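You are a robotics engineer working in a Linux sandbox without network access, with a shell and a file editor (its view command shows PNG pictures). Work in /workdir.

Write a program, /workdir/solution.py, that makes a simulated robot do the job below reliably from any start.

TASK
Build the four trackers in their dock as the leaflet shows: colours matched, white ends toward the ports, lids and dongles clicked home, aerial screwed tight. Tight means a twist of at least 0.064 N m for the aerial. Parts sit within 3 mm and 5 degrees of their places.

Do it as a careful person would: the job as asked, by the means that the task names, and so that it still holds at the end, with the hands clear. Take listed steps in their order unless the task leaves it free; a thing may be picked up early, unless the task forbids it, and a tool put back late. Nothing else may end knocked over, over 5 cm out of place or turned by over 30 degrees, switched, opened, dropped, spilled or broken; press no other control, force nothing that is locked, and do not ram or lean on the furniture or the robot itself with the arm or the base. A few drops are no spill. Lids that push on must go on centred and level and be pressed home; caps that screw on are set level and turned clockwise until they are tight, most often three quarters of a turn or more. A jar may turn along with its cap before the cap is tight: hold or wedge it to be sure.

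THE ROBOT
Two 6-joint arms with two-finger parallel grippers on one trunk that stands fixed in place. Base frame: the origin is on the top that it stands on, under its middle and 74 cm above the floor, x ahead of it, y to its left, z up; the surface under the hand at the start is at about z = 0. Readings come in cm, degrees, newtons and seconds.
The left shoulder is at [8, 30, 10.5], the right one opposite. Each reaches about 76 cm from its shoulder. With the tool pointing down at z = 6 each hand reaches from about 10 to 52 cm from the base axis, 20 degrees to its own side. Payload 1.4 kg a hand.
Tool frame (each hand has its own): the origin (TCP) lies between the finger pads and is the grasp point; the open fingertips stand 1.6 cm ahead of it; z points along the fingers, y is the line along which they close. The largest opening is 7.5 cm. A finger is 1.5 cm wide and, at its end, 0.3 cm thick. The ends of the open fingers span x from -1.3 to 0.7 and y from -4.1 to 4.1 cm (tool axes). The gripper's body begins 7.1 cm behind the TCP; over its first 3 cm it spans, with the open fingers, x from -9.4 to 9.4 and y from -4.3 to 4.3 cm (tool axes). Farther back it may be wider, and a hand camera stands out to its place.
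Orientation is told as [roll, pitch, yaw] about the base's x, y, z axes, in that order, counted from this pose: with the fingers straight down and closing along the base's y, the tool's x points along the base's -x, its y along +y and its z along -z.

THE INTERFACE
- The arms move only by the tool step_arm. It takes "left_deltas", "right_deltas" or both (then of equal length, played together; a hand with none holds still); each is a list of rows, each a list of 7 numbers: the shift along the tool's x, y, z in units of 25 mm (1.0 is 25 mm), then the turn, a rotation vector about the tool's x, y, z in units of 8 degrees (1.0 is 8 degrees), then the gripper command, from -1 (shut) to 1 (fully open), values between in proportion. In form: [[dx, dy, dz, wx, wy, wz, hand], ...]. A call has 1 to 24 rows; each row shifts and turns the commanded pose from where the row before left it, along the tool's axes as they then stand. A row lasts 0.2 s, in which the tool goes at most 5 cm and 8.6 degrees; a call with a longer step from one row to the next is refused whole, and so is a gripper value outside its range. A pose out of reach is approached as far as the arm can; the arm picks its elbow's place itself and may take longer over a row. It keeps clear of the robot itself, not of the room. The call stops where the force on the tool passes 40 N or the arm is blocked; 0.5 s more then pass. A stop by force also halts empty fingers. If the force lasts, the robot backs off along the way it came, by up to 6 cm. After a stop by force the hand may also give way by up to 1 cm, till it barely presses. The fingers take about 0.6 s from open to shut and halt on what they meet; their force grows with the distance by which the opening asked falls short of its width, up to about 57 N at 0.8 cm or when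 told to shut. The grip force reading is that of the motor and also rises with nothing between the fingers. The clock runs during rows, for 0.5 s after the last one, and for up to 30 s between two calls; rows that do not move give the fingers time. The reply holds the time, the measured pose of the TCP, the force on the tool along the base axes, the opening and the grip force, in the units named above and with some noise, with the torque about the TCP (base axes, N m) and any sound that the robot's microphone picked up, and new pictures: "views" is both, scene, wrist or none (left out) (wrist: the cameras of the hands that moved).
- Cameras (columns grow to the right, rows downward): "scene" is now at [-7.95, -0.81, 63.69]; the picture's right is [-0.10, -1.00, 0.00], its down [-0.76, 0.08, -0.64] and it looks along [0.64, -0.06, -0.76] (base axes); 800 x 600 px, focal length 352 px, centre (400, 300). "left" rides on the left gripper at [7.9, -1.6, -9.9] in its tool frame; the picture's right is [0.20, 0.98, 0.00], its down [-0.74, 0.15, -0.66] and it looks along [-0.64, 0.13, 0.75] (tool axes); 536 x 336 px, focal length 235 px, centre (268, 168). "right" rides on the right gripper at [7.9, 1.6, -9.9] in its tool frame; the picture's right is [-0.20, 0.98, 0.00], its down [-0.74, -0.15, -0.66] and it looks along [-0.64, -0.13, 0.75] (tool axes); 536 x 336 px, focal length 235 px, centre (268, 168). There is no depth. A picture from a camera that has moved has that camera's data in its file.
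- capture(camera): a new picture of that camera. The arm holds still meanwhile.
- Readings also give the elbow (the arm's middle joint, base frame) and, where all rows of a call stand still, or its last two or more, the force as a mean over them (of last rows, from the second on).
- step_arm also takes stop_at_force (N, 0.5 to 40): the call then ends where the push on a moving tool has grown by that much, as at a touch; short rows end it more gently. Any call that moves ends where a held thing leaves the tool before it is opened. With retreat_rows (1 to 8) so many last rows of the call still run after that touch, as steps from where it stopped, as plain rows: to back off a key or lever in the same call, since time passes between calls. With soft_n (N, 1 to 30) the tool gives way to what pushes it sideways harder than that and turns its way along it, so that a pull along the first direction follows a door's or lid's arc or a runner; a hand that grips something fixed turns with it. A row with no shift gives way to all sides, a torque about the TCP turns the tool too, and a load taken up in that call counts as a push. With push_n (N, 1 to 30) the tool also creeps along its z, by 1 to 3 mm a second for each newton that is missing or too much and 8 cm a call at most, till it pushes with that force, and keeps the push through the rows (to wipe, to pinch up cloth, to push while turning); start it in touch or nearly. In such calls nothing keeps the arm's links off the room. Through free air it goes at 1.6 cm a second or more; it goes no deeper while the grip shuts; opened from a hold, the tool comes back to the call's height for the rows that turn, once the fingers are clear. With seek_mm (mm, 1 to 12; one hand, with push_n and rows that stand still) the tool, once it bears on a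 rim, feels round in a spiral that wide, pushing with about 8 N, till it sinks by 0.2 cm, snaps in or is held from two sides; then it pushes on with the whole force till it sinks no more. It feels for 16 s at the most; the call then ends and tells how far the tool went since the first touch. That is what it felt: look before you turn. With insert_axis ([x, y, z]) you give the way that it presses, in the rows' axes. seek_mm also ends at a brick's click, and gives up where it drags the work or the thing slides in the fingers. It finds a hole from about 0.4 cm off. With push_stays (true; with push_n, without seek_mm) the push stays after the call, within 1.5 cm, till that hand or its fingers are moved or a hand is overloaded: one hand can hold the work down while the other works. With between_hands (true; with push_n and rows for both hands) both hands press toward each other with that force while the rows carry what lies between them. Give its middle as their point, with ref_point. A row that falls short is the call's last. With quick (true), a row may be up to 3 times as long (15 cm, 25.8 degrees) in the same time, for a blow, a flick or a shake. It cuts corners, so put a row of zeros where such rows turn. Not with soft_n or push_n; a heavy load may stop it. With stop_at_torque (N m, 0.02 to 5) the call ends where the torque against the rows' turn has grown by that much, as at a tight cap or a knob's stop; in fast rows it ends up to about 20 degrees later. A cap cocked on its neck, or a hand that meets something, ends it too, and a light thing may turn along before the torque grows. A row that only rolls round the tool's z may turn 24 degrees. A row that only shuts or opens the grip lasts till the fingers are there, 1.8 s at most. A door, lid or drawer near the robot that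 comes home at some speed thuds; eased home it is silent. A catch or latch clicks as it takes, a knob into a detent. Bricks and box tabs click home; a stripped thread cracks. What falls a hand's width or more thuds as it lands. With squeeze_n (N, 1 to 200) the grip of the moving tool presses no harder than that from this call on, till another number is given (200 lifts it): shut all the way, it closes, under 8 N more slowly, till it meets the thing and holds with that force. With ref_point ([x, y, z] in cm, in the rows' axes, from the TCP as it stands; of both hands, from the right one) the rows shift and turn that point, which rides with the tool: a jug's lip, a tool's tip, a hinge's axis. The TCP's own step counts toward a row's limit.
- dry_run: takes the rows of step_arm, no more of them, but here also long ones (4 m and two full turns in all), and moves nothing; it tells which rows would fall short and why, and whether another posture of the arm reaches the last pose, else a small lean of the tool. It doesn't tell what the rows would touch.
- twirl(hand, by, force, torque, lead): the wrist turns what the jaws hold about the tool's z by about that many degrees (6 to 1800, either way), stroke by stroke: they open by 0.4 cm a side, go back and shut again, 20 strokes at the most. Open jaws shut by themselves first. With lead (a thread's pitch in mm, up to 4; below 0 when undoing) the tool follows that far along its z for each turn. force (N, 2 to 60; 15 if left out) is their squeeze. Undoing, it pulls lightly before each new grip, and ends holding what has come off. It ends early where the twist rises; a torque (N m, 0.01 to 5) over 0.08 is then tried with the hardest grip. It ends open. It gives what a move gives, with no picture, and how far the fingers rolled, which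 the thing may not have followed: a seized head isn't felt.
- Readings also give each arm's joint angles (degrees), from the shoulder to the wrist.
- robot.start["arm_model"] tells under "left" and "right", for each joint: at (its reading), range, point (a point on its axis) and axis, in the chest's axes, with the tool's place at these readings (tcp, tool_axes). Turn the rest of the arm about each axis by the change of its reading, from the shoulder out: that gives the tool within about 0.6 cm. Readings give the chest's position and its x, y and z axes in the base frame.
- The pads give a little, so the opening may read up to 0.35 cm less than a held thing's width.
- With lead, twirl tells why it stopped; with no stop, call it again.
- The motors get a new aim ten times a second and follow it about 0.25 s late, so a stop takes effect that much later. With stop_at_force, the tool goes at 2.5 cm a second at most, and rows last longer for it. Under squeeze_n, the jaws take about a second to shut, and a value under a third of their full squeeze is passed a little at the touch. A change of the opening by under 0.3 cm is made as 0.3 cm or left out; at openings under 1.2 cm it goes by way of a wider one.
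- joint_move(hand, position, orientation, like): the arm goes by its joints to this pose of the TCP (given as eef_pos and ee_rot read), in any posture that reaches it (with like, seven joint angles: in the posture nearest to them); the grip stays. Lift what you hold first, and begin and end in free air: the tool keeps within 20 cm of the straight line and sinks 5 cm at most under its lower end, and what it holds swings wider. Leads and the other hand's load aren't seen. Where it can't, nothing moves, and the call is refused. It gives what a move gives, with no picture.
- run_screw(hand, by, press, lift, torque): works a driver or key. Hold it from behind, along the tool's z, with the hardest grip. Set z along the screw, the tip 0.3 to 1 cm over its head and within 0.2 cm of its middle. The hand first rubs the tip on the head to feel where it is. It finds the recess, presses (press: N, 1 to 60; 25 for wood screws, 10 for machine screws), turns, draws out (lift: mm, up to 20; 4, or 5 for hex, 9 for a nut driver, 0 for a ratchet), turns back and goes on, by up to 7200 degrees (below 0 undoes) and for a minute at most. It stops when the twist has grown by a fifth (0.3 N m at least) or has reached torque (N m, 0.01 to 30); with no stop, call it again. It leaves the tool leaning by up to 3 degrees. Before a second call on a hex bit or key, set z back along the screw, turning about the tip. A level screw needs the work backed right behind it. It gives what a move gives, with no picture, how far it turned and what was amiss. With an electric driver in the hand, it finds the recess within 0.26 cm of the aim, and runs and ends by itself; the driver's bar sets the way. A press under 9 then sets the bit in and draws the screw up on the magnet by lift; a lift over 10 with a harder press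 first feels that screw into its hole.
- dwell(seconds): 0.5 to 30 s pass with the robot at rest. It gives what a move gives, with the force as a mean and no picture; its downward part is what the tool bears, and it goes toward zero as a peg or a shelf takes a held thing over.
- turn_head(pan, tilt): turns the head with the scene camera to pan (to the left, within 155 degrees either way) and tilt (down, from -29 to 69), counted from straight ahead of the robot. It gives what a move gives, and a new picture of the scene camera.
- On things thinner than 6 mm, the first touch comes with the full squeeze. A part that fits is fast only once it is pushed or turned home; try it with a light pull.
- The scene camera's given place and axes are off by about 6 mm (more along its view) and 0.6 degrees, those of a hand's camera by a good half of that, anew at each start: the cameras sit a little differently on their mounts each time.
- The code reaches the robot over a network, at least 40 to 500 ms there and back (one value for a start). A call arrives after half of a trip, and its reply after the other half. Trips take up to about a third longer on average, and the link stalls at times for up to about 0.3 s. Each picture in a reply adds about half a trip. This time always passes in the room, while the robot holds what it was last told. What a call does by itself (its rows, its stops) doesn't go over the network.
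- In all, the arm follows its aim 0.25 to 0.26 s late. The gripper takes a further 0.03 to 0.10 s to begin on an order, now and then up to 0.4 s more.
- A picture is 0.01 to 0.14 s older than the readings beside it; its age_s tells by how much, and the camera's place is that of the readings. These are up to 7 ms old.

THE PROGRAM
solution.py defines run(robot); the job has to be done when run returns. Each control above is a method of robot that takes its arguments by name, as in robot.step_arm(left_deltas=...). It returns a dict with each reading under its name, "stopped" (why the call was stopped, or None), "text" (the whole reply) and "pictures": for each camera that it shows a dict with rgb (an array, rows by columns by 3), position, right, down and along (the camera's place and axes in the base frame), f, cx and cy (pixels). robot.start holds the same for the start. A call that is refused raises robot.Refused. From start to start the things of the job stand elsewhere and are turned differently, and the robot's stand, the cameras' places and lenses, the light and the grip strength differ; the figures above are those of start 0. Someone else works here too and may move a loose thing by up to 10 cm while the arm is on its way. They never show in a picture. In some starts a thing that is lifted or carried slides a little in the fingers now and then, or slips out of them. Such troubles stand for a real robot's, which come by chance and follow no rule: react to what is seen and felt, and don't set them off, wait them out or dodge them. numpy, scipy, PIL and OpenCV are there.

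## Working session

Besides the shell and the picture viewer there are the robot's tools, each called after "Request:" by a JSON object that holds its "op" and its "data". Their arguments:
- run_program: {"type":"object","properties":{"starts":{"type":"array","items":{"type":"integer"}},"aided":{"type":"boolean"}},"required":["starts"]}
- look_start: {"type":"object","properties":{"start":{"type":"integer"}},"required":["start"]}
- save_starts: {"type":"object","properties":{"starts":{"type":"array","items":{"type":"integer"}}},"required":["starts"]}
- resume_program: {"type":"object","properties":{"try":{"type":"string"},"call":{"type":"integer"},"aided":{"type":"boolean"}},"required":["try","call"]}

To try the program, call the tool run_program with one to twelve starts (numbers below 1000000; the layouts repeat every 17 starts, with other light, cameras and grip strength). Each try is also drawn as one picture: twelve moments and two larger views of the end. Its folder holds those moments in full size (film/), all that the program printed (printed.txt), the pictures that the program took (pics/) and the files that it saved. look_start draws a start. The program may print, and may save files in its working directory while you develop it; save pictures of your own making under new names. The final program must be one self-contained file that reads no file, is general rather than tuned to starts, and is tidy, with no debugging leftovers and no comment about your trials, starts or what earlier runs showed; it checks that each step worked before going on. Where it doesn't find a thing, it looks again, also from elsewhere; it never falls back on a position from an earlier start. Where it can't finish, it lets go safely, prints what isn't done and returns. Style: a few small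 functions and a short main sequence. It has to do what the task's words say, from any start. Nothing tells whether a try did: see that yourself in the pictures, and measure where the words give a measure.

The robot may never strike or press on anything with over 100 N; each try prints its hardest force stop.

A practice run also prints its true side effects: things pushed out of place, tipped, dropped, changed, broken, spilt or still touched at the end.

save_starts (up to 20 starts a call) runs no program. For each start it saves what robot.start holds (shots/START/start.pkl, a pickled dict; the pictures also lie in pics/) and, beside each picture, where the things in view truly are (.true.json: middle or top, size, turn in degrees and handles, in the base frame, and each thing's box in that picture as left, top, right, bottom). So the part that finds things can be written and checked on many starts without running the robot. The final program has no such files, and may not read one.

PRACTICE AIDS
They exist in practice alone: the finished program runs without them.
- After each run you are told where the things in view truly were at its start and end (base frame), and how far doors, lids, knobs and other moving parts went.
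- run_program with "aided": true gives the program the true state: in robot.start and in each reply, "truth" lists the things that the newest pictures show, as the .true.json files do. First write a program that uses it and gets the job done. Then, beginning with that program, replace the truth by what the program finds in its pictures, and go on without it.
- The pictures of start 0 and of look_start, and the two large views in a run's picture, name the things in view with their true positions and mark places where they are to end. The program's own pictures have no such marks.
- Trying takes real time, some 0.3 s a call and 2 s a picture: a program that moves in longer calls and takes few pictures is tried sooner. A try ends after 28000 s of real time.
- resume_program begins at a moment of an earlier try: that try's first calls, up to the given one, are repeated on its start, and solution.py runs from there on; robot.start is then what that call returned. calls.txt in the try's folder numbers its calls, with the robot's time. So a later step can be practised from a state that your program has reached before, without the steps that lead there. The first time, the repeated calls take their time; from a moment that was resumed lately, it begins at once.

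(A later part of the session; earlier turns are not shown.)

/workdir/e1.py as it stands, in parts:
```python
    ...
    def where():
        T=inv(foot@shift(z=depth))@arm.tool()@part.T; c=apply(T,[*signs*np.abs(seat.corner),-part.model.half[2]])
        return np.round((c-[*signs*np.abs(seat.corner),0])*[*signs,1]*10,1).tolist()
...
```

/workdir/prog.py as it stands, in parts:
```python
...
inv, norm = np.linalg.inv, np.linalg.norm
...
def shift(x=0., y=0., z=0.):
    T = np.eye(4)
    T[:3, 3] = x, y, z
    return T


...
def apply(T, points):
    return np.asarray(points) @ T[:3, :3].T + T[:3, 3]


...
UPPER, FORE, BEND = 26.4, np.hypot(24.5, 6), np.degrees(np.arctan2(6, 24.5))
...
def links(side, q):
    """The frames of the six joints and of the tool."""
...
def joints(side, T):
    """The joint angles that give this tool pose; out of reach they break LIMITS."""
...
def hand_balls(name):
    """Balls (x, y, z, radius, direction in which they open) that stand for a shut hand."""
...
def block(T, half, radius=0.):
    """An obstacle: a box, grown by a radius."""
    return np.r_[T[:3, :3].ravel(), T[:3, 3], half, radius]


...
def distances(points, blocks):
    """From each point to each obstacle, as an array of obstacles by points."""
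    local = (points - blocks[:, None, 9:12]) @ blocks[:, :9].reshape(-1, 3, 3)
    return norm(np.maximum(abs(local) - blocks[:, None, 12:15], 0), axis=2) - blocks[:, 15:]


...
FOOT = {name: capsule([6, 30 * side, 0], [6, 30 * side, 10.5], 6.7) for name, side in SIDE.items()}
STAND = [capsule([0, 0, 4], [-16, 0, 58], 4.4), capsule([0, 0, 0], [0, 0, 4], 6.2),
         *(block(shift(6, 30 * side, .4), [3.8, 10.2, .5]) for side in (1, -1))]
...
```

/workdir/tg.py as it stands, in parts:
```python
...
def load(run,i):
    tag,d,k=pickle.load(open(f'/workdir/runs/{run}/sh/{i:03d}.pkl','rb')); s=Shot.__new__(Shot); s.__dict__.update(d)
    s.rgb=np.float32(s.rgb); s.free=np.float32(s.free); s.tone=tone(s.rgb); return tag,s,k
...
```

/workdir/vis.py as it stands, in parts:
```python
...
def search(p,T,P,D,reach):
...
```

```bash
cd /workdir; cat src/7_work.py; cat dbg.py; cat dev_solution.py
```

```text
# ---------------------------------------------------------------- Handling a part

FIRM, LIGHT = 45, 3  # squeezes: to carry a part, and to let it turn between the pads


def approach(cell, name, place):
    """Plans a move and brings its hand over the part, till a look from there bears the plan out."""
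    for _ in range(6):
        move = plan(cell, cell.find(name), place)
        arm, (spare, high) = move.arm, berth(move.thing)
        cell.park(but=arm)
        cell.notice(arm.travel(arm.over(move.thing.T @ move.grasp.T, high), move.grasp.width + spare, look=True), 28)
        for thing in cell.loose:
            distance, angle = apart(thing.T, move.thing.T)
            if thing.name == name and distance < 1.5 and angle < 15 and thing.quality > .55:
                if pick_effort(arm, thing, move.grasp, cell.obstacles(arm, but=thing)) < NEVER:
                    return move._replace(thing=thing)
    raise Trouble('it is never where it was seen')


def straddle(cell, arm, thing, grasp):
    """Lowers the open fingers around a part, by a close look. Gives the part's pose."""
    shot, _ = arm.hover(shift(z=1.6) @ thing.T @ grasp.T)
    seen = recognise(shot, thing.name, thing.T, doubt(.35, .35, .08, .5, .5, 2), cell.around(thing))
    if seen.quality < .45 or apart(seen.T, thing.T)[1] > 15:
        raise Trouble('it is not under the hand')
    arm.land(seen.T @ grasp.T)
    return seen.T


def take(cell, move):
    arm, grasp, square = move.arm, move.grasp, move.final if move.aside else move.grasp
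    T = straddle(cell, arm, move.thing, grasp)
    arm.grip(0, squeeze_n=FIRM)
    if not (.7 * square.width if move.aside else square.width - .45) < arm.read('width') < grasp.width + .25:
        raise Trouble('the fingers did not close on it')
    offset = vector(inv(arm.tool()) @ T @ grasp.T) * [1, 0, 1, 0, 1, 0]
    arm.held = Thing(move.thing.name, pose(offset) @ inv(square.T))
    cell.loose.remove(move.thing)
    arm.rise(3.5)


def release(arm, spare, high):
    """Takes the load off the hand, opens it and lifts it clear. Gives the picture from there."""
    arm.play((arm.reading(), 2))
    arm.held = None
    arm.grip(arm.read('width') + .2 + spare)
    return arm.rise(high, look=True)


def set_down(cell, arm, T):
    """Puts the held part on the table."""
    thing, tool = Thing(arm.held.name, T), T @ inv(arm.held.T)
    arm.travel(arm.over(tool, 3.3))
    legs, lag = arm.descent(shift(z=.3) @ tool)
    arm.play(*legs, (arm.solve(tool, [0, 0, -1.5], T[:3, 3]) + lag, 3))
    cell.loose.append(thing)
    release(arm, *berth(thing))


def refit(cell, arm, shot, dock, guesses):
    """Fits the held part from each guess (a pose, its covariance, its pivot and a handicap). Tells how well the best agrees."""
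    model, others = arm.held.model, [(DOCK, dock), *((thing.model, thing.T) for thing in cell.assembly(dock))]
    fits = [(*fit_model(shot, model, T, spread, others, pivot)[:2], handicap) for T, spread, pivot, handicap in guesses]
    T, agreed, _ = max(fits, key=lambda found: found[1] - found[2], default=(None, 0, 0))
    if agreed > .45:
        arm.held = Thing(arm.held.name, inv(arm.tool()) @ T)
    return agreed


def check_grip(arm):
    if arm.read('width') < .6:
        raise Trouble('it has slipped from the fingers')


def sight(cell, arm, shot):
    """Finds the dock in a hand's picture, and how the part lies in the fingers. Gives the dock's pose."""
    check_grip(arm)
    dock = cell.sight_dock(shot, [Thing(arm.held.name, arm.tool() @ arm.held.T)])
    if dock is None:
        raise Trouble('the dock is not where it was')
    T, pads = arm.tool() @ arm.held.T, arm.tool() @ PAD
    guesses = (T, doubt(.1, .03, .1, .7, 1.5, .7), pads, 0), (T, doubt(.4, .04, .4, 1, 7, 1), pads, .08)
    if refit(cell, arm, shot, dock, guesses) < .35 and arm.held.kind != 'dongle':
        raise Trouble('it is not to be seen in the fingers')
    return dock


def gauge(cell, arm, tilts, level):
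    """Finds how a dongle lies in the fingers, by the level in the dock's frame that its plug stands on, if any.

    A picture alone does not tell well enough how far away it is.
    """
    shot = arm.play((arm.command, 1), look=True)
    check_grip(arm)
    dock = cell.sight_dock(shot, [Thing(arm.held.name, arm.tool() @ arm.held.T)])
    dock, tool, guesses = cell.dock if dock is None else dock, arm.tool(), []
    for tilt in tilts:
        T = tool @ about(PAD[:3, 3], turn('y', tilt_of(arm.held.T) - tilt)) @ arm.held.T
        height = apply(inv(dock) @ T, grid((-.59, .59), (-.21, .21), [-2.2]))[:, 2].min()
        if level is None:
            guesses.append((T, doubt(.3, .04, .3, 1, 7, 1), tool @ PAD, 0))
        elif abs(height - level) < .9:
            T = shift(z=level - height) @ T
            plug = shift(*apply(T, [0, 0, -2.2])) @ turn('z', yaw_of(tool))
            guesses.append((T, doubt(.35, .04, .03, 1, 7, 1), plug, abs(height - level) / 8))
    return refit(cell, arm, shot, dock, guesses) > .45


def stand_up(cell, move):
    """Swings a dongle's plug down: it is held lightly and pushed against the side of the dock."""
    arm, end = move.arm, move.final.tilt
    for _ in range(4):
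        start, found = tilt_of(arm.held.T), plan_swing(cell, move, arm.held.T)
        if not found:
            break
        wall, poses = found
        out = wall[:3, 1]
        arm.travel(arm.over(shift(*1.5 * out) @ poses[0], 3.5))
        arm.land(shift(*.6 * out) @ poses[0])
        arm.grip(0, squeeze_n=LIGHT)
        arm.play(*((arm.solve(T, -1.3 * out, apply(T, PAD[:3, 3])), 3) for T in poses), lenient=True)
        for _ in range(10):
            short = (arm.tool() @ PAD - poses[-1] @ PAD)[:3, 3] @ out
            if short < .12:
                break
            arm.play((arm.solve(shift(*-max(.8 * short, .25) * out) @ arm.tool(arm.command)), 2))
        arm.grip(0, squeeze_n=FIRM)
        arm.play((arm.solve(shift(*2 * out + [0, 0, .5]) @ poses[-1]), 4))
        touching = arm.touch_down()
        if not gauge(cell, arm, start + np.linspace(.3, 1.3, 10) * (end - start), -DOCK_TOP if touching else None):
            raise Trouble('it is not to be seen in the fingers')
        arm.rise(4)
        tilt = tilt_of(arm.held.T)
        tool = shift(z=SEATS['dongle'].rest) @ cell.dock @ move.goal @ grasp_of(move.thing, move.final.yaw, tilt).T
        if touching and (abs(tilt - end) < 7 or abs(tilt - end) < 16 and effort(arm, tool, cell.obstacles(arm), move.grasp.width, 3) < 9):
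            return
    raise Trouble('it does not stand up in the fingers')


# ---------------------------------------------------------------- Fitting a part into the dock

def cornered(part, foot, signs, offset, height, tilted):
    """The tool's pose for a held part, off its place and dipped toward one corner of its foot."""
    corner = np.array(SEATS[part.kind].corner)
    lean = tilted * signs * (corner != 0) * np.minimum(14, 5.4 / np.maximum(abs(corner), .1))
    dip = about([*signs * abs(corner), 0], turn('y', lean[0]) @ turn('x', -lean[1]))
    return foot @ shift(*offset * signs * np.sign(corner), height) @ dip @ shift(z=part.model.half[2]) @ inv(part.T)


def feel_in(cell, arm, place, lag):
    """Dips one corner of the held part over the rim, works it into that corner and levels it. Tells if it sank in.

    The pushes go along x and y by turns: a slanting one would stick on the first wall that it meets.
    """
    part, seat = arm.held, SEATS[arm.held.kind]
    foot, depth = place @ shift(z=seat.rest - part.model.half[2]), seat.rim - seat.rest
    blocks, width, options = cell.obstacles(arm), arm.read('width'), []
    pushes = [(3.5, 0, 4), (3.5, 0, 1), (0, 0, 2), (0, 3.5, 4), (0, 3.5, 1), (0, 0, 2)] * 2 * any(seat.corner)
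    stages = [(-.25, depth - .2, 1, [0, 0, -2.5], 3), *((0, depth - .2, 1, [x, y, -2.5], rows) for x, y, rows in pushes),
              (0, depth - .2, 0, [.7, .7, -3], 5), (0, 0, 0, [0, 0, -4], 3)]
    for signs in grid((-1, 1), (-1, 1)):
        axes = foot[:3, :3] * [*signs * np.sign(seat.corner), 1]
        legs = [(arm.solve(cornered(part, foot, signs, *where), axes @ force, foot[:3, 3]) + lag, rows)
                for *where, force, rows in stages]
        start, room = cornered(part, foot, signs, -.25, depth + .1, 1), min(arm.self_clearance(q, width) for q, _ in legs[:7])
        cost = effort(arm, shift(z=-.3) @ start, blocks, width, 1.7) + 20 * max(0, .5 - room)
        options.append((cost + cell.whim(), arm.descent(start, lag)[0] + legs))
    arm.play(*min(options, key=lambda option: option[0])[1], lenient=True)
    miss = (inv(place) @ arm.tool() @ part.T)[:3, 3]
    return norm(miss[:2]) < .3 and miss[2] - seat.rest < max(.25, depth / 2)


def click_home(cell, arm, place):
    """Presses the held part down, a little harder each time, till it is heard to snap in."""
    tool, cell.sounds = arm.tool(), ''
    for force in SEATS[arm.held.kind].push + np.arange(0, 13, 4):
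        if 'snap' not in cell.sounds:
            arm.play((arm.solve(tool, [0, 0, -force], place[:3, 3]), 5), lenient=True)
    arm.play((arm.solve(tool), 4))
    return 'snap' in cell.sounds


def insert(cell, arm, goal, click):
    """Brings the held part to its goal in the dock and lets go of it there. Gives the picture from above it."""
    seat = SEATS[arm.held.kind]
    dock = sight(cell, arm, arm.travel(arm.over(cell.dock @ goal @ inv(arm.held.T), seat.rim + 2.5), look=True))
    for _ in range(6):
        lag = None
        for _ in range(2):
            shot, lag = arm.hover(shift(z=seat.rim + .7) @ dock @ goal @ inv(arm.held.T), lag)
            dock = sight(cell, arm, shot)
        sunk = feel_in(cell, arm, dock @ goal, lag)
        if sunk and (not click or click_home(cell, arm, dock @ goal)):
            return release(arm, seat.spare, berth(arm.held)[1] - 1.5)
        if not sunk and arm.held.kind == 'dongle':
            gauge(cell, arm, tilt_of(arm.held.T) + np.arange(-14, 15, 7), 0)
        cell.setbacks += 1
        arm.play((arm.reading(), 2))
        dock = sight(cell, arm, arm.rise(seat.rim + 1.5, look=True))
    raise Trouble('it does not go in')


def inspect(cell, shot, name, goal):
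    """Looks at a part that was put into the dock. Gives it as a loose thing if it is not seated."""
    dock = cell.sight_dock(shot, [Thing(name, cell.dock @ goal)])
    thing = Thing(name, (cell.dock if dock is None else dock) @ goal)
    seen = recognise(shot, name, thing.T, doubt(.15, .15, .15, 2, 2, 2), cell.around(thing))
    distance, angle = apart(seen.T, thing.T)
    return seen if seen.quality > .45 and (distance > .45 or angle > 7) else None


def install(cell, name, place):
    """Fetches a part and fits it, by way of other places where one grasp cannot do it."""
    for _ in range(8):
        move = approach(cell, name, place)
        take(cell, move)
        if move.aside:
            set_down(cell, move.arm, move.goal)
            continue
        if move.grasp.tilt != move.final.tilt:
            stand_up(cell, move)
        home = apart(move.goal, place)[0] < 1
        shot = insert(cell, move.arm, move.goal, click=home and SEATS[name[0]].push > 0)
        astray = inspect(cell, shot, name, move.goal)
        if home and not astray:
            return cell.fitted.append(Thing(name, move.goal))
        cell.loose.append(astray or Thing(name, cell.dock @ move.goal))
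    raise Trouble('it does not get to its place')


def tighten(cell):
    """Screws the aerial down till the wrist feels twice the twist that is asked for."""
    aerial, options = cell.assembly()[0], []
    for arm in cell.arms:
        blocks = cell.obstacles(arm)
        costs = [pick_effort(arm, aerial, grasp_of(aerial, yaw, 0), blocks) for yaw in range(0, 360, 15)]
        options += [(np.roll(costs, -i + 5)[:11].sum() + 9 * costs[i] + cell.whim(), arm, 15 * i) for i in range(24)]
    _, arm, yaw = min(options, key=lambda option: option[0])
    grasp, (spare, high) = grasp_of(aerial, yaw, 0), berth(aerial)
    cell.park(but=arm)
    cell.sight_dock(arm.travel(arm.over(aerial.T @ grasp.T, high), grasp.width + spare, look=True))
    straddle(cell, arm, cell.assembly()[0], grasp)
    for _ in range(4):
        stopped = cell.call('twirl', hand=arm.name, by=720, force=20, torque=.13, lead=.7)['stopped']
        if stopped and 'rose to the torque' in stopped:
            break
    arm.anchor()
    arm.grip(grasp.width + spare)
    arm.rise(high)
    if not stopped or 'rose to the torque' not in stopped:
        raise Trouble('the aerial does not come tight')


# ---------------------------------------------------------------- The job

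def recover(cell):
    """Frees the hands, puts down what they hold, and parks the arms."""
    for arm in cell.arms:
        if abs(arm.command - PARK).max() > 4:
            if arm.held and arm.read('width') > .6:
                arm.rise(2.5)
                set_down(cell, arm, parking_spot(cell, arm))
            elif arm.tool()[2, 3] < 14:
                release(arm, 1, 4)
        arm.held = None
    cell.park()


def parking_spot(cell, arm):
    thing, blocks = Thing(arm.held.name, arm.tool() @ arm.held.T), cell.obstacles(arm)
    for T in free_spots(cell, thing):
        if effort(arm, T @ inv(arm.held.T), blocks, arm.read('width') + 1.4, 5) < 15:
            return T
    raise Trouble('there is no room to put it down')


def persist(cell, step, *arguments):
    """Does a step; after a mishap, looks at the table anew and tries again."""
    for attempts_left in range(5, -1, -1):
        try:
            return step(cell, *arguments)
        except Trouble as trouble:
            if not attempts_left:
                raise
            print(f'Trying again: {trouble}.')
            cell.setbacks += 1
            recover(cell)
            cell.survey()


def get_ready(cell):
    """Parks the arms, and learns where the things and the hands truly are."""
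    for arm in cell.arms:
        arm.play((np.r_[arm.command[0], PARK[1], arm.command[2:]], 2), (PARK, 2))
    cell.survey()
    for arm in cell.arms:
        persist(cell, Cell.calibrate, arm)
    cell.park()
    cell.survey()
    persist(cell, Cell.take_stock)


def run(robot):
    cell = Cell(robot)
    todo = [AERIAL, *product(('shell', 'battery', 'lid', 'dongle'), BAYS)]
    try:
        get_ready(cell)
        cramped = lambda colour: norm(abs(apply(cell.dock, [BAYS.get(colour, 0), PORT_Y, 0])[:2] - [6, 0]) - [0, 30])
        todo.sort(key=lambda job: (list(SEATS).index(job[0]), cramped(job[1])))
        while todo:
            kind, colour = todo[0]
            cell.setbacks = 0
            persist(cell, install, (kind, colour) if (kind, colour) in STOCK else (kind, None), place_of(kind, colour))
            if kind == 'aerial':
                persist(cell, tighten)
            todo.pop(0)
        cell.park()
    except Trouble as trouble:
        print(f'Stopped, because {trouble}. Not done:', ', '.join(f'{colour or "the"} {kind}' for kind, colour in todo))
        try:
            recover(cell)
        except Trouble as trouble:
            print(f'The arms stay where they are, because {trouble}.')
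"""development wrapper: logs what prog does to o.txt, keeps checkpoints and overlays"""
import sys,os,time,pickle,traceback,builtins
os.environ['OMP_NUM_THREADS']='1'
import prog
from prog import *
np.set_printoptions(precision=2,suppress=True,linewidth=200)
OUT=open('o.txt','w',buffering=1); S={'n':0,'cell':None,'truth':[],'im':0,'depth':0,'pic':0,'t0':time.time()}
SKIP=('left_','right_','time','chest','head','left joints','right joints')
def say(*a): builtins.print('%4d %5.0f'%(S['n'],S['cell'].reply['time'] if S['cell'] else 0)+' '*S['depth'],*a,file=OUT)
def pr(*a): say('PRINT',*a); builtins.print(S['n'],*a)
prog.print=pr
def err(A,B):
    v=vector(inv(A)@B); return 'mm %s deg %s'%(np.round(v[:3]*10,1).tolist(),np.degrees(v[3:]).round(1).tolist())
def truth(name,T):
    L=[t for t in S['truth'] if name[0] in t['name'] and 'holder' not in t['name'] and (not name[1] or name[1] in t['name'])]
    return min(L,key=lambda t:norm(np.array(t['centre'])-T[:3,3]),default=None)
def tdock():
    d=[t for t in S['truth'] if 'dock' in t['name']]
    if d: S['dock']=shift(*d[0]['centre'][:2],2.5)@turn('z',d[0]['yaw'])
    return S.get('dock')
def vs(name,T):
    t=truth(name,T)
    return 'no truth' if t is None else 'true-est %s yaw %.0f/%.0f tilt %s'%(((np.array(t['centre'])-T[:3,3])*10).round(1).tolist(),t['yaw'],yaw_of(T),t['tilt'])
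def indock(name,goal):
    D=tdock()
    if D is None: return 'no truth'
    t=truth(name,D@goal)
    return 'no truth' if t is None else 'TRUE off %s yaw %.0f tilt %s'%(((apply(inv(D),t['centre'])-goal[:3,3])*10).round(1).tolist(),(t['yaw']-yaw_of(D@goal)+180)%360-180,t['tilt'])
def overlay(shot,items,tag,crop=True):
    im=np.uint8(np.clip(shot.rgb*170*(.6+.4*shot.free[...,None]),0,255)); sc=2
    im=cv2.resize(im,None,fx=sc,fy=sc,interpolation=cv2.INTER_CUBIC)
    for k,(m,T) in enumerate(items):
        try: P=expected_edges(shot,m,T,[])[0]
        except Exception: continue
        for u,v in (shot.pixels(P)+.5)*sc-.5: cv2.circle(im,(int(round(u)),int(round(v))),1,[(255,0,255),(0,255,255)][k>0],-1)
    S['im']+=1; cv2.putText(im,'%d %s'%(S['im'],tag),(8,26),0,.9,(0,0,255),2); os.makedirs('ov',exist_ok=True)
    cv2.imwrite('ov/%03d.jpg'%S['im'],im[...,::-1],[1,80]); return 'im%d'%S['im']
def keep(tag,shot,**k):
    cam=shot.camera; shot.camera=None; os.makedirs('sh',exist_ok=True)
    d=dict(shot.__dict__); d['rgb']=np.float16(d['rgb']); d['free']=np.uint8(d['free']); del d['tone']
    pickle.dump((tag,d,k),open('sh/%03d.pkl'%(S['im']),'wb')); shot.camera=cam
def wrap(owner,name,before=None,after=None):
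    f=getattr(owner,name)
    def g(*a,**k):
        x=before(*a,**k) if before else None; S['depth']+=1
        try: r=f(*a,**k)
        except Trouble as e:
            S['depth']-=1; say('!!',name,e); raise
        S['depth']-=1
        if after: after(r,x,*a,**k)
        return r
    setattr(owner,name,g)
def a_call(r,x,c,control,**k):
    S['n']+=1; S['cell']=c
    if r.get('truth'): S['truth']=r['truth']
    t=[l for l in r['text'].split('\n') if not l.startswith(SKIP)]
    if (t and control!='turn_head' and any('picture' not in l for l in t)) or r['stopped']: say('>',control,r['stopped'],t,{h:r[h+'_force'] for h in SIDE if h+'_deltas' in k})
wrap(Cell,'call',None,a_call)
def b_sd(c,shot,others=()): return c.belief.copy(),getattr(c,'dock',None)
def a_sd(r,x,c,shot,others=()):
    if r is None: say('dock not seen',overlay(shot,[(DOCK,c.dock)],'nodock')); keep('dock',shot,dock=c.dock)
    elif VERB: say('dock resid',err(c.dock,r),'step %.2f'%norm(c.belief-x[0]))
wrap(Cell,'sight_dock',b_sd,a_sd)
def a_survey(r,x,c,*a,**k):
    D=tdock(); say('survey',len(c.loose),'dock',err(D,c.dock) if D is not None else '', ' '.join('%s%s:%.2f'%((t.name[1] or '')[:1],t.kind[:3],t.quality) for t in c.loose))
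wrap(Cell,'survey',None,a_survey)
wrap(Cell,'calibrate',lambda c,a:say('calibrate',a.name),lambda r,x,c,a:say('calibrated',(c.belief*UNKNOWN)[9:].reshape(2,18)[int(a.side<0)]))
def names(c): return ' '.join('%s%s:%.2f'%((t.name[1] or '')[:1],t.kind[:3],t.quality) for t in c.loose)
wrap(Cell,'explore',lambda c:say('explore; lacks',[n for n in STOCK if c.lacks(n,SURE)]),lambda r,x,c:say('explored',len(c.loose),names(c)))
def a_notice(r,x,c,shot,reach):
    if reach<50:
        say('notice',overlay(shot,[(t.model,t.T) for t in c.loose if norm(t.T[:3,3]-shot.T[:3,3])<reach],'notice'),'gone',[(t.name,t.T[:2,3].round()) for t in x if all(norm(t.T[:3,3]-u.T[:3,3])>2 or t.name!=u.name for u in c.loose)],'new',[(t.name,t.T[:2,3].round(),round(t.quality,2)) for t in c.loose if all(norm(t.T[:3,3]-u.T[:3,3])>2 or t.name!=u.name for u in x)])
wrap(Cell,'notice',lambda c,*a:list(c.loose),a_notice)
wrap(prog,'wander',lambda *a:time.time(),lambda r,x,*a:say('wander %.1fs'%(time.time()-x),np.round(r).tolist()))
def a_plan(m,x,c,things,place): say('plan %.1fs'%(time.time()-x),m.arm.name,m.thing.name,m.thing.T[:3,3].round(1),'q%.2f'%m.thing.quality,'yaw',m.grasp.yaw,'tilt',m.grasp.tilt,m.final.tilt,'cost %.1f'%m.cost,'ASIDE' if m.aside else '','SLANT' if m.grasp.width>m.final.width+.01 else '',m.goal[:2,3])
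wrap(prog,'plan',lambda *a:time.time(),a_plan)
def a_str(T,x,c,arm,thing,grasp): say('straddle moved',err(thing.T,T),vs(thing.name,T),'landed',err(T@grasp.T,arm.tool()))
wrap(prog,'straddle',None,a_str)
def a_rec(r,x,shot,name,T,cov,others=()):
    who=sys._getframe(2).f_code.co_name
    if who in('straddle','inspect'):
        say(who,'q%.2f'%r.quality,err(T,r.T),overlay(shot,[(r.model,r.T)],who))
        if KEEP: keep(who,shot,name=name,T=T,cov=cov,others=[(next((n for n in MODELS if MODELS[n] is m),'dock'),X) for m,X in others],truth=S['truth'])
wrap(prog,'recognise',None,a_rec)
wrap(prog,'take',None,lambda r,x,c,m:say('took w %.2f of %.2f'%(m.arm.read('width'),m.grasp.width),m.arm.read('grip_force')))
def a_refit(r,x,c,arm,shot,D,guesses):
    who=sys._getframe(2).f_code.co_name; T=arm.tool()@arm.held.T; t=truth(arm.held.name,T); TD=tdock()
    rel='' if t is None or TD is None else 'true-est in dock %s tilt %s/%.0f'%(((apply(inv(TD),t['centre'])-apply(inv(D),T[:3,3]))*10).round(1).tolist(),t['tilt'],np.degrees(np.arccos(T[2,2].clip(-1,1))))
    say(who,'%.2f'%r,'LOW' if r<=.45 else '',err(x,arm.held.T),rel,overlay(shot,[(arm.held.model,T),(DOCK,D)],who),'held %s tilt %.0f'%(arm.held.T[:3,3],tilt_of(arm.held.T)) if who=='gauge' else '')
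    if KEEP: keep(who,shot,name=arm.held.name,held=x,tool=arm.tool(),dock=D,fitted=[(t.name,t.T) for t in c.fitted],guesses=guesses,truth=S['truth'])
wrap(prog,'refit',lambda c,arm,*a:arm.held.T,a_refit)
wrap(prog,'sight'); wrap(prog,'gauge'); wrap(prog,'stand_up'); wrap(prog,'approach')
wrap(Arm,'touch_down',lambda a:S['n'],lambda r,x,a:say('touch',r,S['n']-x))
wrap(prog,'feel_in',None,lambda r,x,c,arm,place,lag:say('feel_in',r,err(place,arm.tool()@arm.held.T)))
wrap(prog,'click_home',lambda c,a,p:S['n'],lambda r,x,c,arm,place:say('click',r,S['n']-x-1,err(place,arm.tool()@arm.held.T)))
wrap(prog,'inspect',None,lambda r,x,c,shot,name,goal:say('INSPECT',name,'ASTRAY' if r else 'ok',indock(name,goal)))
wrap(prog,'set_down',lambda c,a,T:say('set down',T[:3,3]))
wrap(prog,'recover',lambda c:say('recover'))
wrap(prog,'tighten',lambda c:say('tighten'))
def state(c):
    d={k:v for k,v in c.__dict__.items() if k not in('robot','reply','arms','loose','fitted')}
    return d,[{k:v for k,v in a.__dict__.items() if k!='cell'} for a in c.arms],[[(t.name,t.T,t.quality) for t in L] for L in(c.loose,c.fitted)],S['n']
def b_install(c,name,place):
    say('=== install',name,place[0,3],'real %.0fs'%(time.time()-S['t0'])); os.makedirs('ck',exist_ok=True); pickle.dump(state(c),open('ck/%d.pkl'%S['n'],'wb'))
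    if STOP and STOP(c,name): raise SystemExit
wrap(prog,'install',b_install)
def restore(robot,path):
    d,arms,(loose,fitted),S['n']=pickle.load(open(path,'rb')); c=Cell.__new__(Cell); c.__dict__.update(d,robot=robot,reply=robot.start,arms=[],loose=[Thing(*t) for t in loose],fitted=[Thing(*t) for t in fitted])
    for a in arms:
        x=Arm.__new__(Arm); x.__dict__.update(a,cell=c,balls=hand_balls(a['name'])); c.arms.append(x)
    S['cell']=c; return c
VERB,KEEP,STOP=False,False,None
def main(robot,resume=None,first=None):
    try:
        if resume:
            c=restore(robot,resume); prog.get_ready=lambda cell:None; C=prog.Cell
            class Fake(C):
                def __new__(k,r): return c
            prog.Cell=Fake; inst=prog.install; done={tuple(t.T[:3,3].round(1)) for t in c.fitted}
            prog.install=lambda cell,name,place: None if tuple(place[:3,3].round(1)) in done else inst(cell,name,place)
            if done: prog.tighten=lambda cell:None
            if first: first(c)
        prog.run(robot)
    except SystemExit: pass
    except Exception: pr(traceback.format_exc()[-900:])
    say('END real %.0fs'%(time.time()-S['t0'])); builtins.print('calls',S['n'],'fitted',len(S['cell'].fitted),'real %.0fs'%(time.time()-S['t0']))
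import sys
sys.path.insert(0, '/workdir')
import dbg
dbg.VERB, dbg.KEEP = True, True
def run(robot):
    dbg.main(robot)
```

```bash
cd /workdir; cat e2.py; export OMP_NUM_THREADS=1; cat > z8.py <<'E'
import pickle,re
from prog import *
np.set_printoptions(precision=1,suppress=True,linewidth=200)
P=pickle.load(open('runs/041_start4/probe.pkl','rb'))
print(len(P))
for o,Ts,t in P[:6]: print(o,t[:500]); print()
E
python3 z8.py
```

```text
import sys,pickle,re
sys.path.insert(0, '/workdir')
from prog import *
def run(robot):
    c=Cell(robot); a=c.arms[0]; out=[]; r=np.random.default_rng(1)
    a.play((np.array([20,0,110,65,90,0.]),5))
    for op in (7.2,2.5):
      a.grip(op); a.anchor()
      for k in range(130):
        sw=r.uniform(-100,20); R=turn('z',sw+r.uniform(-115,115))@DOWN@turn('y',r.normal(0,12))@turn('x',r.normal(0,4)); z=r.uniform(1.5,8)
        u=np.array([np.cos(np.radians(sw)),np.sin(np.radians(sw)),0])
        Ts=[shift(*np.array([6,30,z])+u*d)@R for d in np.arange(23,11.4,-.5)]
        q=joints(1,Ts[0])
        if slack(q)<3: continue
        path=[links(1,a.command)[6]]+Ts
        rows=[[*(vector(inv(x)@y)/([2.5]*3+[np.radians(8)]*3)).tolist(),op/3.75-1] for x,y in zip(path,path[1:])]
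        try: t=robot.dry_run(left_deltas=rows)['text']
        except robot.Refused as e: t='REF '+str(e)
        out.append((op,Ts,t))
    pickle.dump(out,open('probe.pkl','wb')); print(len(out)); print(out[0][2][:500]); print(out[1][2][:500])
257
7.2 left hand would fall short: row 22, 23, 24 (row 22: the arm would meet the robot's body; short by 0.3 cm and 0.0 degrees; no clear posture reaches the last pose from here; it does with the tool turned by [-5.0, 14.0, 0.0] degrees about the base axes)

7.2 left hand would fall short: row 23, 24 (row 23: the arm would meet the robot's body; short by 0.4 cm and 0.0 degrees; no clear posture reaches the last pose from here; it does with the tool turned by [-7.0, 13.0, 0.0] degrees about the base axes)

7.2 left hand would fall short: row 16, 17, 18, 19, 20, 21, 22, 23, 24 (row 16: the arm would meet the robot's body; short by 0.8 cm and 0.0 degrees; no clear posture reaches the last pose from here; it does with the tool turned by [0.0, 30.0, 0.0] degrees about the base axes)

7.2 left hand would fall short: row 20, 21, 22, 23, 24 (row 20: the arm would meet the robot's body; short by 0.7 cm and 0.0 degrees; no clear posture reaches the last pose from here)

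7.2 every row is in reach

7.2 left hand would fall short: row 24 (row 24: the arm would meet the robot's body; short by 0.7 cm and 0.0 degrees; no clear posture reaches the last pose from here; it does with the tool turned by [1.0, 15.0, 0.0] degrees about the base axes)
```

```bash
cd /workdir; grep -n "body\|!!" runs/040_start207/o.txt | cut -c1-420 | head -20; cat fn.sh ed.py mk.sh
```

```text
35:  33   141   !! plan no arm can bring it to its place
36:  33   141  !! approach no arm can bring it to its place
37:  33   141 !! install no arm can bring it to its place
94:  78   275 !! install it does not go in
167: 169   621    > step_arm None ["left hand out of reach, approached as far as the arm can: row 6 (row 6: the arm would meet the robot's body; short by 0.4 cm and 0.0 degrees)"] {'left': [-0.2, -0.7, -0.1]}
168: 170   622   !! straddle the left arm stopped: out of reach
169: 170   622  !! take the left arm stopped: out of reach
170: 170   622 !! install the left arm stopped: out of reach
180: 182   663    > step_arm None ["left hand out of reach, approached as far as the arm can: row 2 (row 2: the arm would meet the robot's body; short by 0.8 cm and 0.0 degrees)"] {'left': [0.6, -0.2, 0.0]}
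181: 183   664   !! straddle the left arm stopped: out of reach
182: 183   664  !! take the left arm stopped: out of reach
183: 183   664 !! install the left arm stopped: out of reach
194: 196   711    > step_arm None ["left hand out of reach, approached as far as the arm can: row 6 (row 6: the arm would meet the robot's body; short by 0.3 cm and 0.0 degrees)"] {'left': [0.4, -0.4, 0.5]}
195: 197   712   !! straddle the left arm stopped: out of reach
196: 197   712  !! take the left arm stopped: out of reach
197: 197   712 !! install the left arm stopped: out of reach
207: 209   754    > step_arm None ["left hand out of reach, approached as far as the arm can: row 2 (row 2: the arm would meet the robot's body; short by 0.5 cm and 0.0 degrees)"] {'left': [0.3, 0.2, -0.2]}
208: 210   755   !! straddle the left arm stopped: out of reach
209: 210   755  !! take the left arm stopped: out of reach
210: 210   755 !! install the left arm stopped: out of reach
f () 
{ 
    awk -v a=$2 -v b=$3 '$1>=a && $1<=b' runs/$1/o.txt | grep -v "dock resid" | sed 's/  */ /g; s/np.float64//g; s/array//g' | cut -c1-${4:-210}
}
def sub(f,a,b,n=1):
    s=open('/workdir/src/'+f).read(); assert s.count(a)>=1,(f,a); assert n!=1 or s.count(a)==1,(f,a,s.count(a)); open('/workdir/src/'+f,'w').write(s.replace(a,b))
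def between(f,a,b,new):
    s=open('/workdir/src/'+f).read(); i=s.index(a); j=s.index(b,i) if b else len(s); open('/workdir/src/'+f,'w').write(s[:i]+new+s[j:])
G,TH,V,A,C,P,W='1_geometry.py','2_things.py','3_vision.py','4_arm.py','5_cell.py','6_plan.py','7_work.py'
#!/bin/bash
cd /workdir && cat src/[1-9]_*.py > prog.py
```

```bash
cd /workdir; export OMP_NUM_THREADS=1; cat > z8.py <<'E'
import pickle,re
from prog import *
np.set_printoptions(precision=1,suppress=True,linewidth=200)
P=pickle.load(open('runs/041_start4/probe.pkl','rb'))
B=hand_balls('left'); n=len(B)
grp=np.zeros(n,int); grp[-3:]=3; grp[-11:-3]=2; grp[-11-9-42:-11]=1
def gaps(T,o):
    q=joints(1,T); F=links(1,q)
    h=apply(T,B[:,:3]+B[:,4:]*[0,o/2,0])
    obs=np.array([FOOT['left'],block(F[1]@shift(z=UPPER/2),[0,0,UPPER/2],4.7),*STAND])
    D=distances(h,obs)-B[:,3]
    return q,D,h
rows=[]
for o,Ts,t in P:
    m=re.search(r"row (\d+): the arm would meet",t)
    if not m:
        if 'every row' in t:
            q,D,h=gaps(Ts[-1],o); rows.append((D.min(),'CLEAR',o,q,np.unravel_index(D.argmin(),D.shape)[0],grp[np.unravel_index(D.argmin(),D.shape)[1]],Ts[-1][:3,3],h[np.unravel_index(D.argmin(),D.shape)[1]]))
        continue
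    i=int(m.group(1))-1
    q,D,h=gaps(Ts[i],o); k=np.unravel_index(D.argmin(),D.shape)
    rows.append((D.min(),'HIT%d'%i,o,q,k[0],grp[k[1]],Ts[i][:3,3],h[k[1]]))
rows.sort(key=lambda r:-r[0])
H=[r for r in rows if r[1]!='CLEAR']
print(len(H),np.percentile([r[0] for r in H],[0,10,25,50,75,90,100]))
for r in H[:45]: print('%.1f'%r[0],*r[1:])
print(np.sort([r[0] for r in rows if r[1]=='CLEAR'])[:20])
E
python3 z8.py
```

```text
145 [-5.2 -2.4 -1.9 -1.3 -0.5  1.1  2.4]
2.4 HIT12 7.2 [ 81.9 -24.9 147.6  48.2  83.9 -66.1] 4 0 [10.6 13.6  1.9] [ 8.9 17.3  1.6]
2.3 HIT16 2.5 [ 81.  -23.1 151.   54.  102.1 -76.3] 4 0 [15.6 18.5  1.8] [10.9 18.9  3.1]
2.1 HIT16 7.2 [ 65.5 -15.9 139.3  62.7  80.9  56.5] 0 0 [ 5.9 15.   4.6] [ 7.9 21.  11.2]
2.1 HIT19 2.5 [ 76.8 -27.9 144.4  63.2 100.   77.7] 4 0 [ 7.8 16.6  3.7] [ 7.4 18.1  2.2]
2.0 HIT16 7.2 [ 71.8 -20.2 139.1  62.8  87.6  59.4] 0 0 [ 6.2 15.   4.9] [ 7.6 21.  11.6]
2.0 HIT17 7.2 [  94.7  -28.2  135.4   75.5   73.5 -102.6] 0 0 [ 4.2 15.6  7.7] [ 4.9 21.6 13.9]
2.0 HIT17 7.2 [ 80.1 -21.8 136.9  67.5  82.1 -70.8] 0 0 [10.3 16.1  5.7] [ 8.5 21.6 12.9]
1.9 HIT15 7.2 [ 87.2 -23.7 139.3  68.2 101.1 103.2] 0 0 [ 5.7 14.5  4.9] [ 8.4 21.5 12.8]
1.9 HIT18 2.5 [ 97.1 -25.6 147.4  62.3 102.7 -72.7] 0 1 [12.3 17.5  4. ] [ 7.5 21.  10.4]
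1.7 HIT19 2.5 [ 54.7 -22.6 145.7  60.   82.8  60. ] 4 0 [ 8.2 16.7  3.2] [ 8.4 18.1  1.7]
1.7 HIT15 7.2 [ 76.7 -26.1 143.2  58.3 102.3  71.6] 4 0 [ 9.  14.8  3.8] [ 9.1 18.6  2.2]
1.6 HIT14 7.2 [ 69.4 -23.3 145.6  57.7  94.   92.3] 4 0 [ 8.5 14.2  2.4] [ 8.1 18.3  1.8]
1.5 HIT18 7.2 [ 59.2 -28.5 140.4  64.   69.9 -58.3] 0 0 [11.2 17.   5.7] [ 7.7 21.8 12.7]
1.3 HIT22 7.2 [ 63.8 -22.4 136.7  69.8  90.4 -39.8] 0 0 [13.8 20.8  6.6] [ 8.6 22.1 11.7]
1.2 HIT17 7.2 [ 88.7 -28.5 140.8  67.2  91.8 -78.7] 0 0 [11.2 16.4  6. ] [ 7.8 22.2 12.6]
1.1 HIT20 2.5 [ 89.4 -36.1 143.6  66.5  77.5 -74.3] 0 1 [ 6.7 17.   5.6] [ 8.  22.2 12.2]
1.0 HIT20 2.5 [ 67.  -12.  141.9  58.2  82.9  33.6] 4 0 [ 6.7 17.   2.4] [ 6.7 18.7  1. ]
0.9 HIT18 7.2 [ 55.7 -25.7 143.6  64.5  75.  -90.6] 0 0 [13.9 18.4  3.5] [10.6 23.4 10.7]
0.8 HIT23 2.5 [ 70.9 -21.  141.7  62.5  93.8  29. ] 0 2 [ 8.8 18.8  3.9] [ 0.7 22.4 14.5]
0.7 HIT22 2.5 [ 66.3 -18.5 136.6  69.   76.  -45. ] 0 2 [ 9.9 18.6  5.6] [14.  27.2 15.6]
0.7 HIT20 2.5 [ 71.5 -34.1 148.2  65.3  88.3 -91.5] 0 1 [13.6 19.5  3.7] [ 8.5 22.5 11. ]
0.6 HIT20 2.5 [ 87.  -19.1 143.7  57.7  88.2 -43.3] 0 2 [ 9.2 17.4  2.5] [13.7 24.7 13.3]
0.5 HIT15 7.2 [ 56.5 -30.2 148.6  58.6  94.7 100.8] 0 0 [12.  15.7  2.7] [11.  24.2 11.6]
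0.4 HIT21 7.2 [ 74.4  -4.  131.   72.9  99.6 -25.3] 1 2 [13.6 20.1  6.1] [12.7 24.3 19.2]
0.3 HIT20 2.5 [ 43.2 -21.9 149.6  58.2  80.6  67.6] 4 0 [ 9.5 17.5  1.9] [ 9.8 19.4  1. ]
0.3 HIT22 2.5 [  44.   -33.6  147.7   69.9   64.2 -103.1] 0 1 [11.9 19.6  3.7] [10.2 23.8 11.1]
0.2 HIT21 2.5 [  67.6  -42.6  145.5   72.3   70.7 -103.6] 0 1 [ 9.4 18.   6. ] [ 8.3 23.3 12.8]
0.2 HIT22 2.5 [ 70.8 -39.5 146.5  67.5  83.6 -77.4] 0 1 [12.2 19.7  5. ] [ 9.8 23.9 12. ]
-0.3 HIT19 7.2 [ 60.5 -31.4 148.   59.2  87.8 -69.1] 0 0 [15.4 20.4  3.2] [10.8 25.2 11.8]
-0.3 HIT22 7.2 [ 35.6 -24.1 141.4  71.1 109.   87.1] 0 0 [16.4 24.1  4.4] [10.9 25.4 11.6]
-0.4 HIT22 7.2 [ -7.5 -33.4 138.9  77.4  83.2 -94. ] 0 0 [17.3 33.9  7.4] [12.2 30.4 12.9]
-0.4 HIT23 2.5 [ 91.2 -30.5 145.8  67.5 101.8 -49.8] 0 1 [12.5 20.5  5.4] [ 9.1 24.2 12.2]
-0.4 HIT22 7.2 [ 41.8 -32.9 140.6  69.3  78.4 -61. ] 0 0 [15.2 22.3  6.4] [ 9.9 25.2 13.2]
-0.4 HIT20 7.2 [ 18.3 -31.6 144.8  63.2  75.7 -68.5] 0 0 [18.3 25.8  4.3] [12.2 27.5 10.9]
-0.4 HIT22 2.5 [ 75.6 -27.4 147.3  56.   97.3  30. ] 0 2 [ 8.9 18.4  2.6] [ 0.2 23.6 11.9]
-0.5 HIT23 2.5 [ 76.9 -45.5 142.6  70.6  79.6 -62.9] 0 1 [ 9.4 19.   7.6] [ 8.4 24.7 13.8]
-0.5 HIT18 7.2 [ 89.4 -37.3 143.1  70.3  93.2 -91.3] 0 0 [11.4 17.1  6.9] [ 6.3 23.8 12.9]
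-0.5 HIT23 7.2 [ 63.5 -17.8 143.5  66.1 107.7 -30.7] 0 0 [16.4 25.2  4.9] [ 9.1 24.2 10.3]
-0.5 HIT18 7.2 [ 35.  -35.5 146.3  65.5  90.1  91. ] 0 0 [14.4 18.8  4.9] [11.6 26.5 11.2]
-0.5 HIT23 7.2 [ 16.9 -30.3 139.2  71.6  93.   56.3] 0 0 [15.9 24.1  6.9] [11.9 28.1 12.9]
-0.6 HIT21 7.2 [ 14.2 -25.9 146.1  65.7  87.1  78.9] 0 0 [15.8 22.2  3.5] [12.1 27.6 10.6]
-0.7 HIT20 7.2 [  62.1  -29.2  144.1   69.7   81.8 -102.6] 0 0 [13.7 19.5  4.2] [ 7.5 23.9 12. ]
-0.7 HIT22 7.2 [ 14.1 -34.5 140.1  72.1  97.9  72. ] 0 0 [17.  25.3  7. ] [11.5 27.4 12.7]
-0.7 HIT22 7.2 [ 22.5 -29.  141.7  68.7  86.1 -64.9] 0 0 [17.9 28.2  5.5] [12.  28.5 12.4]
-0.7 HIT22 7.2 [ 12.6 -32.2 142.   72.1  90.   77. ] 0 0 [16.  23.4  6.2] [11.4 27.6 13.1]
[-2.4 -2.  -1.9 -1.9 -1.8 -1.7 -1.7 -1.5 -1.5 -1.5 -1.5 -1.4 -1.4 -1.3 -1.3 -1.2 -1.1 -1.  -1.  -0.9]
```

```bash
cd /workdir; export OMP_NUM_THREADS=1; cat > z9.py <<'E'
import pickle,re
from prog import *
from scipy.optimize import minimize,least_squares
np.set_printoptions(precision=2,suppress=True,linewidth=200)
P=pickle.load(open('runs/041_start4/probe.pkl','rb'))
B=hand_balls('left'); n=len(B)
D=[]
for o,Ts,t in P:
    m=re.search(r"row (\d+): the arm would meet",t)
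    if m and int(m.group(1))>1:
        i=int(m.group(1))-1; T=Ts[i].copy(); T[:3,3]=(Ts[i][:3,3]+Ts[i-1][:3,3])/2; D.append((1,o,T))
    elif 'every row' in t: D.append((0,o,Ts[-1]))
hit=np.array([d[0] for d in D])>0
H=np.array([apply(T,B[:,:3]+B[:,4:]*[0,o/2,0]) for _,o,T in D]); Q=np.array([joints(1,T) for _,o,T in D]); F=np.array([links(1,q) for q in Q])
def seg(p,a,b):
    a=np.array(a,float);b=np.array(b,float)
    d=b-a; t=np.clip(((p-a)*d).sum(-1)/np.maximum((d*d).sum(-1),1e-9),0,1); return norm(p-a-t[...,None]*d,axis=-1)
def parts(x):
    r0,z1,ru,a,z0,rp,x0=x
    return np.array([(seg(H,[6,30,0],[6,30,z1])-B[:,3]).min(1)-r0,(seg(H,F[:,1,None,:3,3],F[:,2,None,:3,3])-B[:,3]).min(1)-ru,(seg(H,[x0,30-a,z0],[x0,30+a,z0])-B[:,3]).min(1)-rp])
def res(x):
    g=parts(x).min(0); return np.where(hit,g,np.minimum(g,0))
for x0 in ([5,10,4,8,1,5,6],[5,10,4,3,3,9,6],[4,8,3,10,0,3,6]):
    s=least_squares(res,x0,loss='soft_l1',f_scale=.3); r=res(s.x); print(s.x,s.cost,np.percentile(r[hit],[0,5,25,50,75,95,100]),np.sort(r[~hit])[:5],np.bincount(parts(s.x).argmin(0)[hit]))
k=parts(s.x).argmin(0)
for i in np.argsort(-abs(r))[:25]: print('%.1f'%r[i],k[i],hit[i],D[i][1],Q[i].round(),D[i][2][:3,3].round(1))
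E
python3 z9.py
```

```text
[ 4.7  10.71  3.47  7.17  2.86  4.4   6.82] 9.303785247574307 [-1.14 -0.68 -0.19  0.04  0.31  0.95  1.24] [-1.3  -0.81 -0.69 -0.65 -0.65] [ 7 68 49]
[5.89 9.1  3.05 7.65 3.4  3.84 6.85] 8.725117551015062 [-1.36 -0.68 -0.21  0.04  0.34  0.84  1.17] [-1.49 -0.73 -0.39 -0.38 -0.35] [60 23 41]
[ 4.7  10.72  3.54  8.36  3.8   3.03  7.2 ] 9.453185740977348 [-1.22 -0.68 -0.19  0.03  0.4   0.92  1.17] [-1.22 -0.88 -0.76 -0.72 -0.61] [ 7 76 41]
-1.2 2 False 7.2 [ 13. -50. 158.  54. 107.  45.] [17.5 29.1  1.6]
-1.2 1 True 7.2 [ 28. -14. 132.  71.  92.  -9.] [16.9 25.7  6.8]
1.2 1 True 7.2 [ 36. -23. 141.  71. 109.  87.] [16.6 23.9  4.4]
1.2 1 True 7.2 [ -8. -33. 139.  77.  83. -94.] [17.6 34.   7.4]
1.1 1 True 7.2 [ 42. -32. 140.  69.  78. -61.] [15.4 22.2  6.4]
-1.1 1 True 2.5 [ 16. -20. 132.  71.  94.  -2.] [18.1 27.9  7.9]
-1.1 1 True 7.2 [ 45. -18. 134.  70.  96. -13.] [16.3 23.4  7.1]
1.0 1 True 7.2 [ 18. -31. 144.  63.  76. -68.] [18.5 25.7  4.3]
1.0 1 True 7.2 [ 51. -25. 140.  73. 106. -46.] [18.  27.3  7.8]
1.0 1 True 7.2 [ 17. -30. 139.  71.  93.  57.] [16.1 24.   6.9]
0.9 1 True 7.2 [ 14. -34. 140.  72.  98.  72.] [17.3 25.2  7. ]
-0.9 1 False 2.5 [ -5.  -0. 132.  69.  87.  -9.] [17.5 30.8  4. ]
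0.9 1 True 7.2 [ 13. -38. 142.  70.  92. -71.] [18.6 31.9  7.3]
0.9 1 True 7.2 [ 63. -17. 143.  66. 108. -31.] [16.7 25.1  4.9]
0.9 1 True 7.2 [ 13. -32. 142.  72.  90.  77.] [16.2 23.2  6.2]
0.9 1 True 7.2 [ 15. -25. 146.  65.  87.  79.] [16.  22.   3.5]
0.9 1 True 7.2 [ 22. -28. 141.  68.  86. -65.] [18.1 28.1  5.5]
0.8 2 True 7.2 [ 35. -35. 146.  65.  90.  91.] [14.5 18.6  4.9]
0.8 1 True 7.2 [-18. -37. 143.  66. 102.  52.] [17.1 33.8  5.9]
-0.8 1 True 7.2 [ 10. -30. 137.  68.  90.   7.] [17.4 27.4  7.8]
0.8 1 True 7.2 [ 18. -30. 140.  73.  86.  62.] [14.4 21.8  6.9]
0.8 2 True 7.2 [  95.  -28.  135.   75.   73. -103.] [ 4.2 15.4  7.7]
0.8 1 True 7.2 [ 37. -33. 144.  70.  83. -97.] [17.8 24.1  5.2]
-0.8 1 False 7.2 [ 32. -11. 131.  73.  87.  -4.] [15.4 23.4  7.2]
-0.8 1 True 2.5 [ 57.  -4. 133.  66.  96.  -8.] [14.7 20.7  4.2]
```

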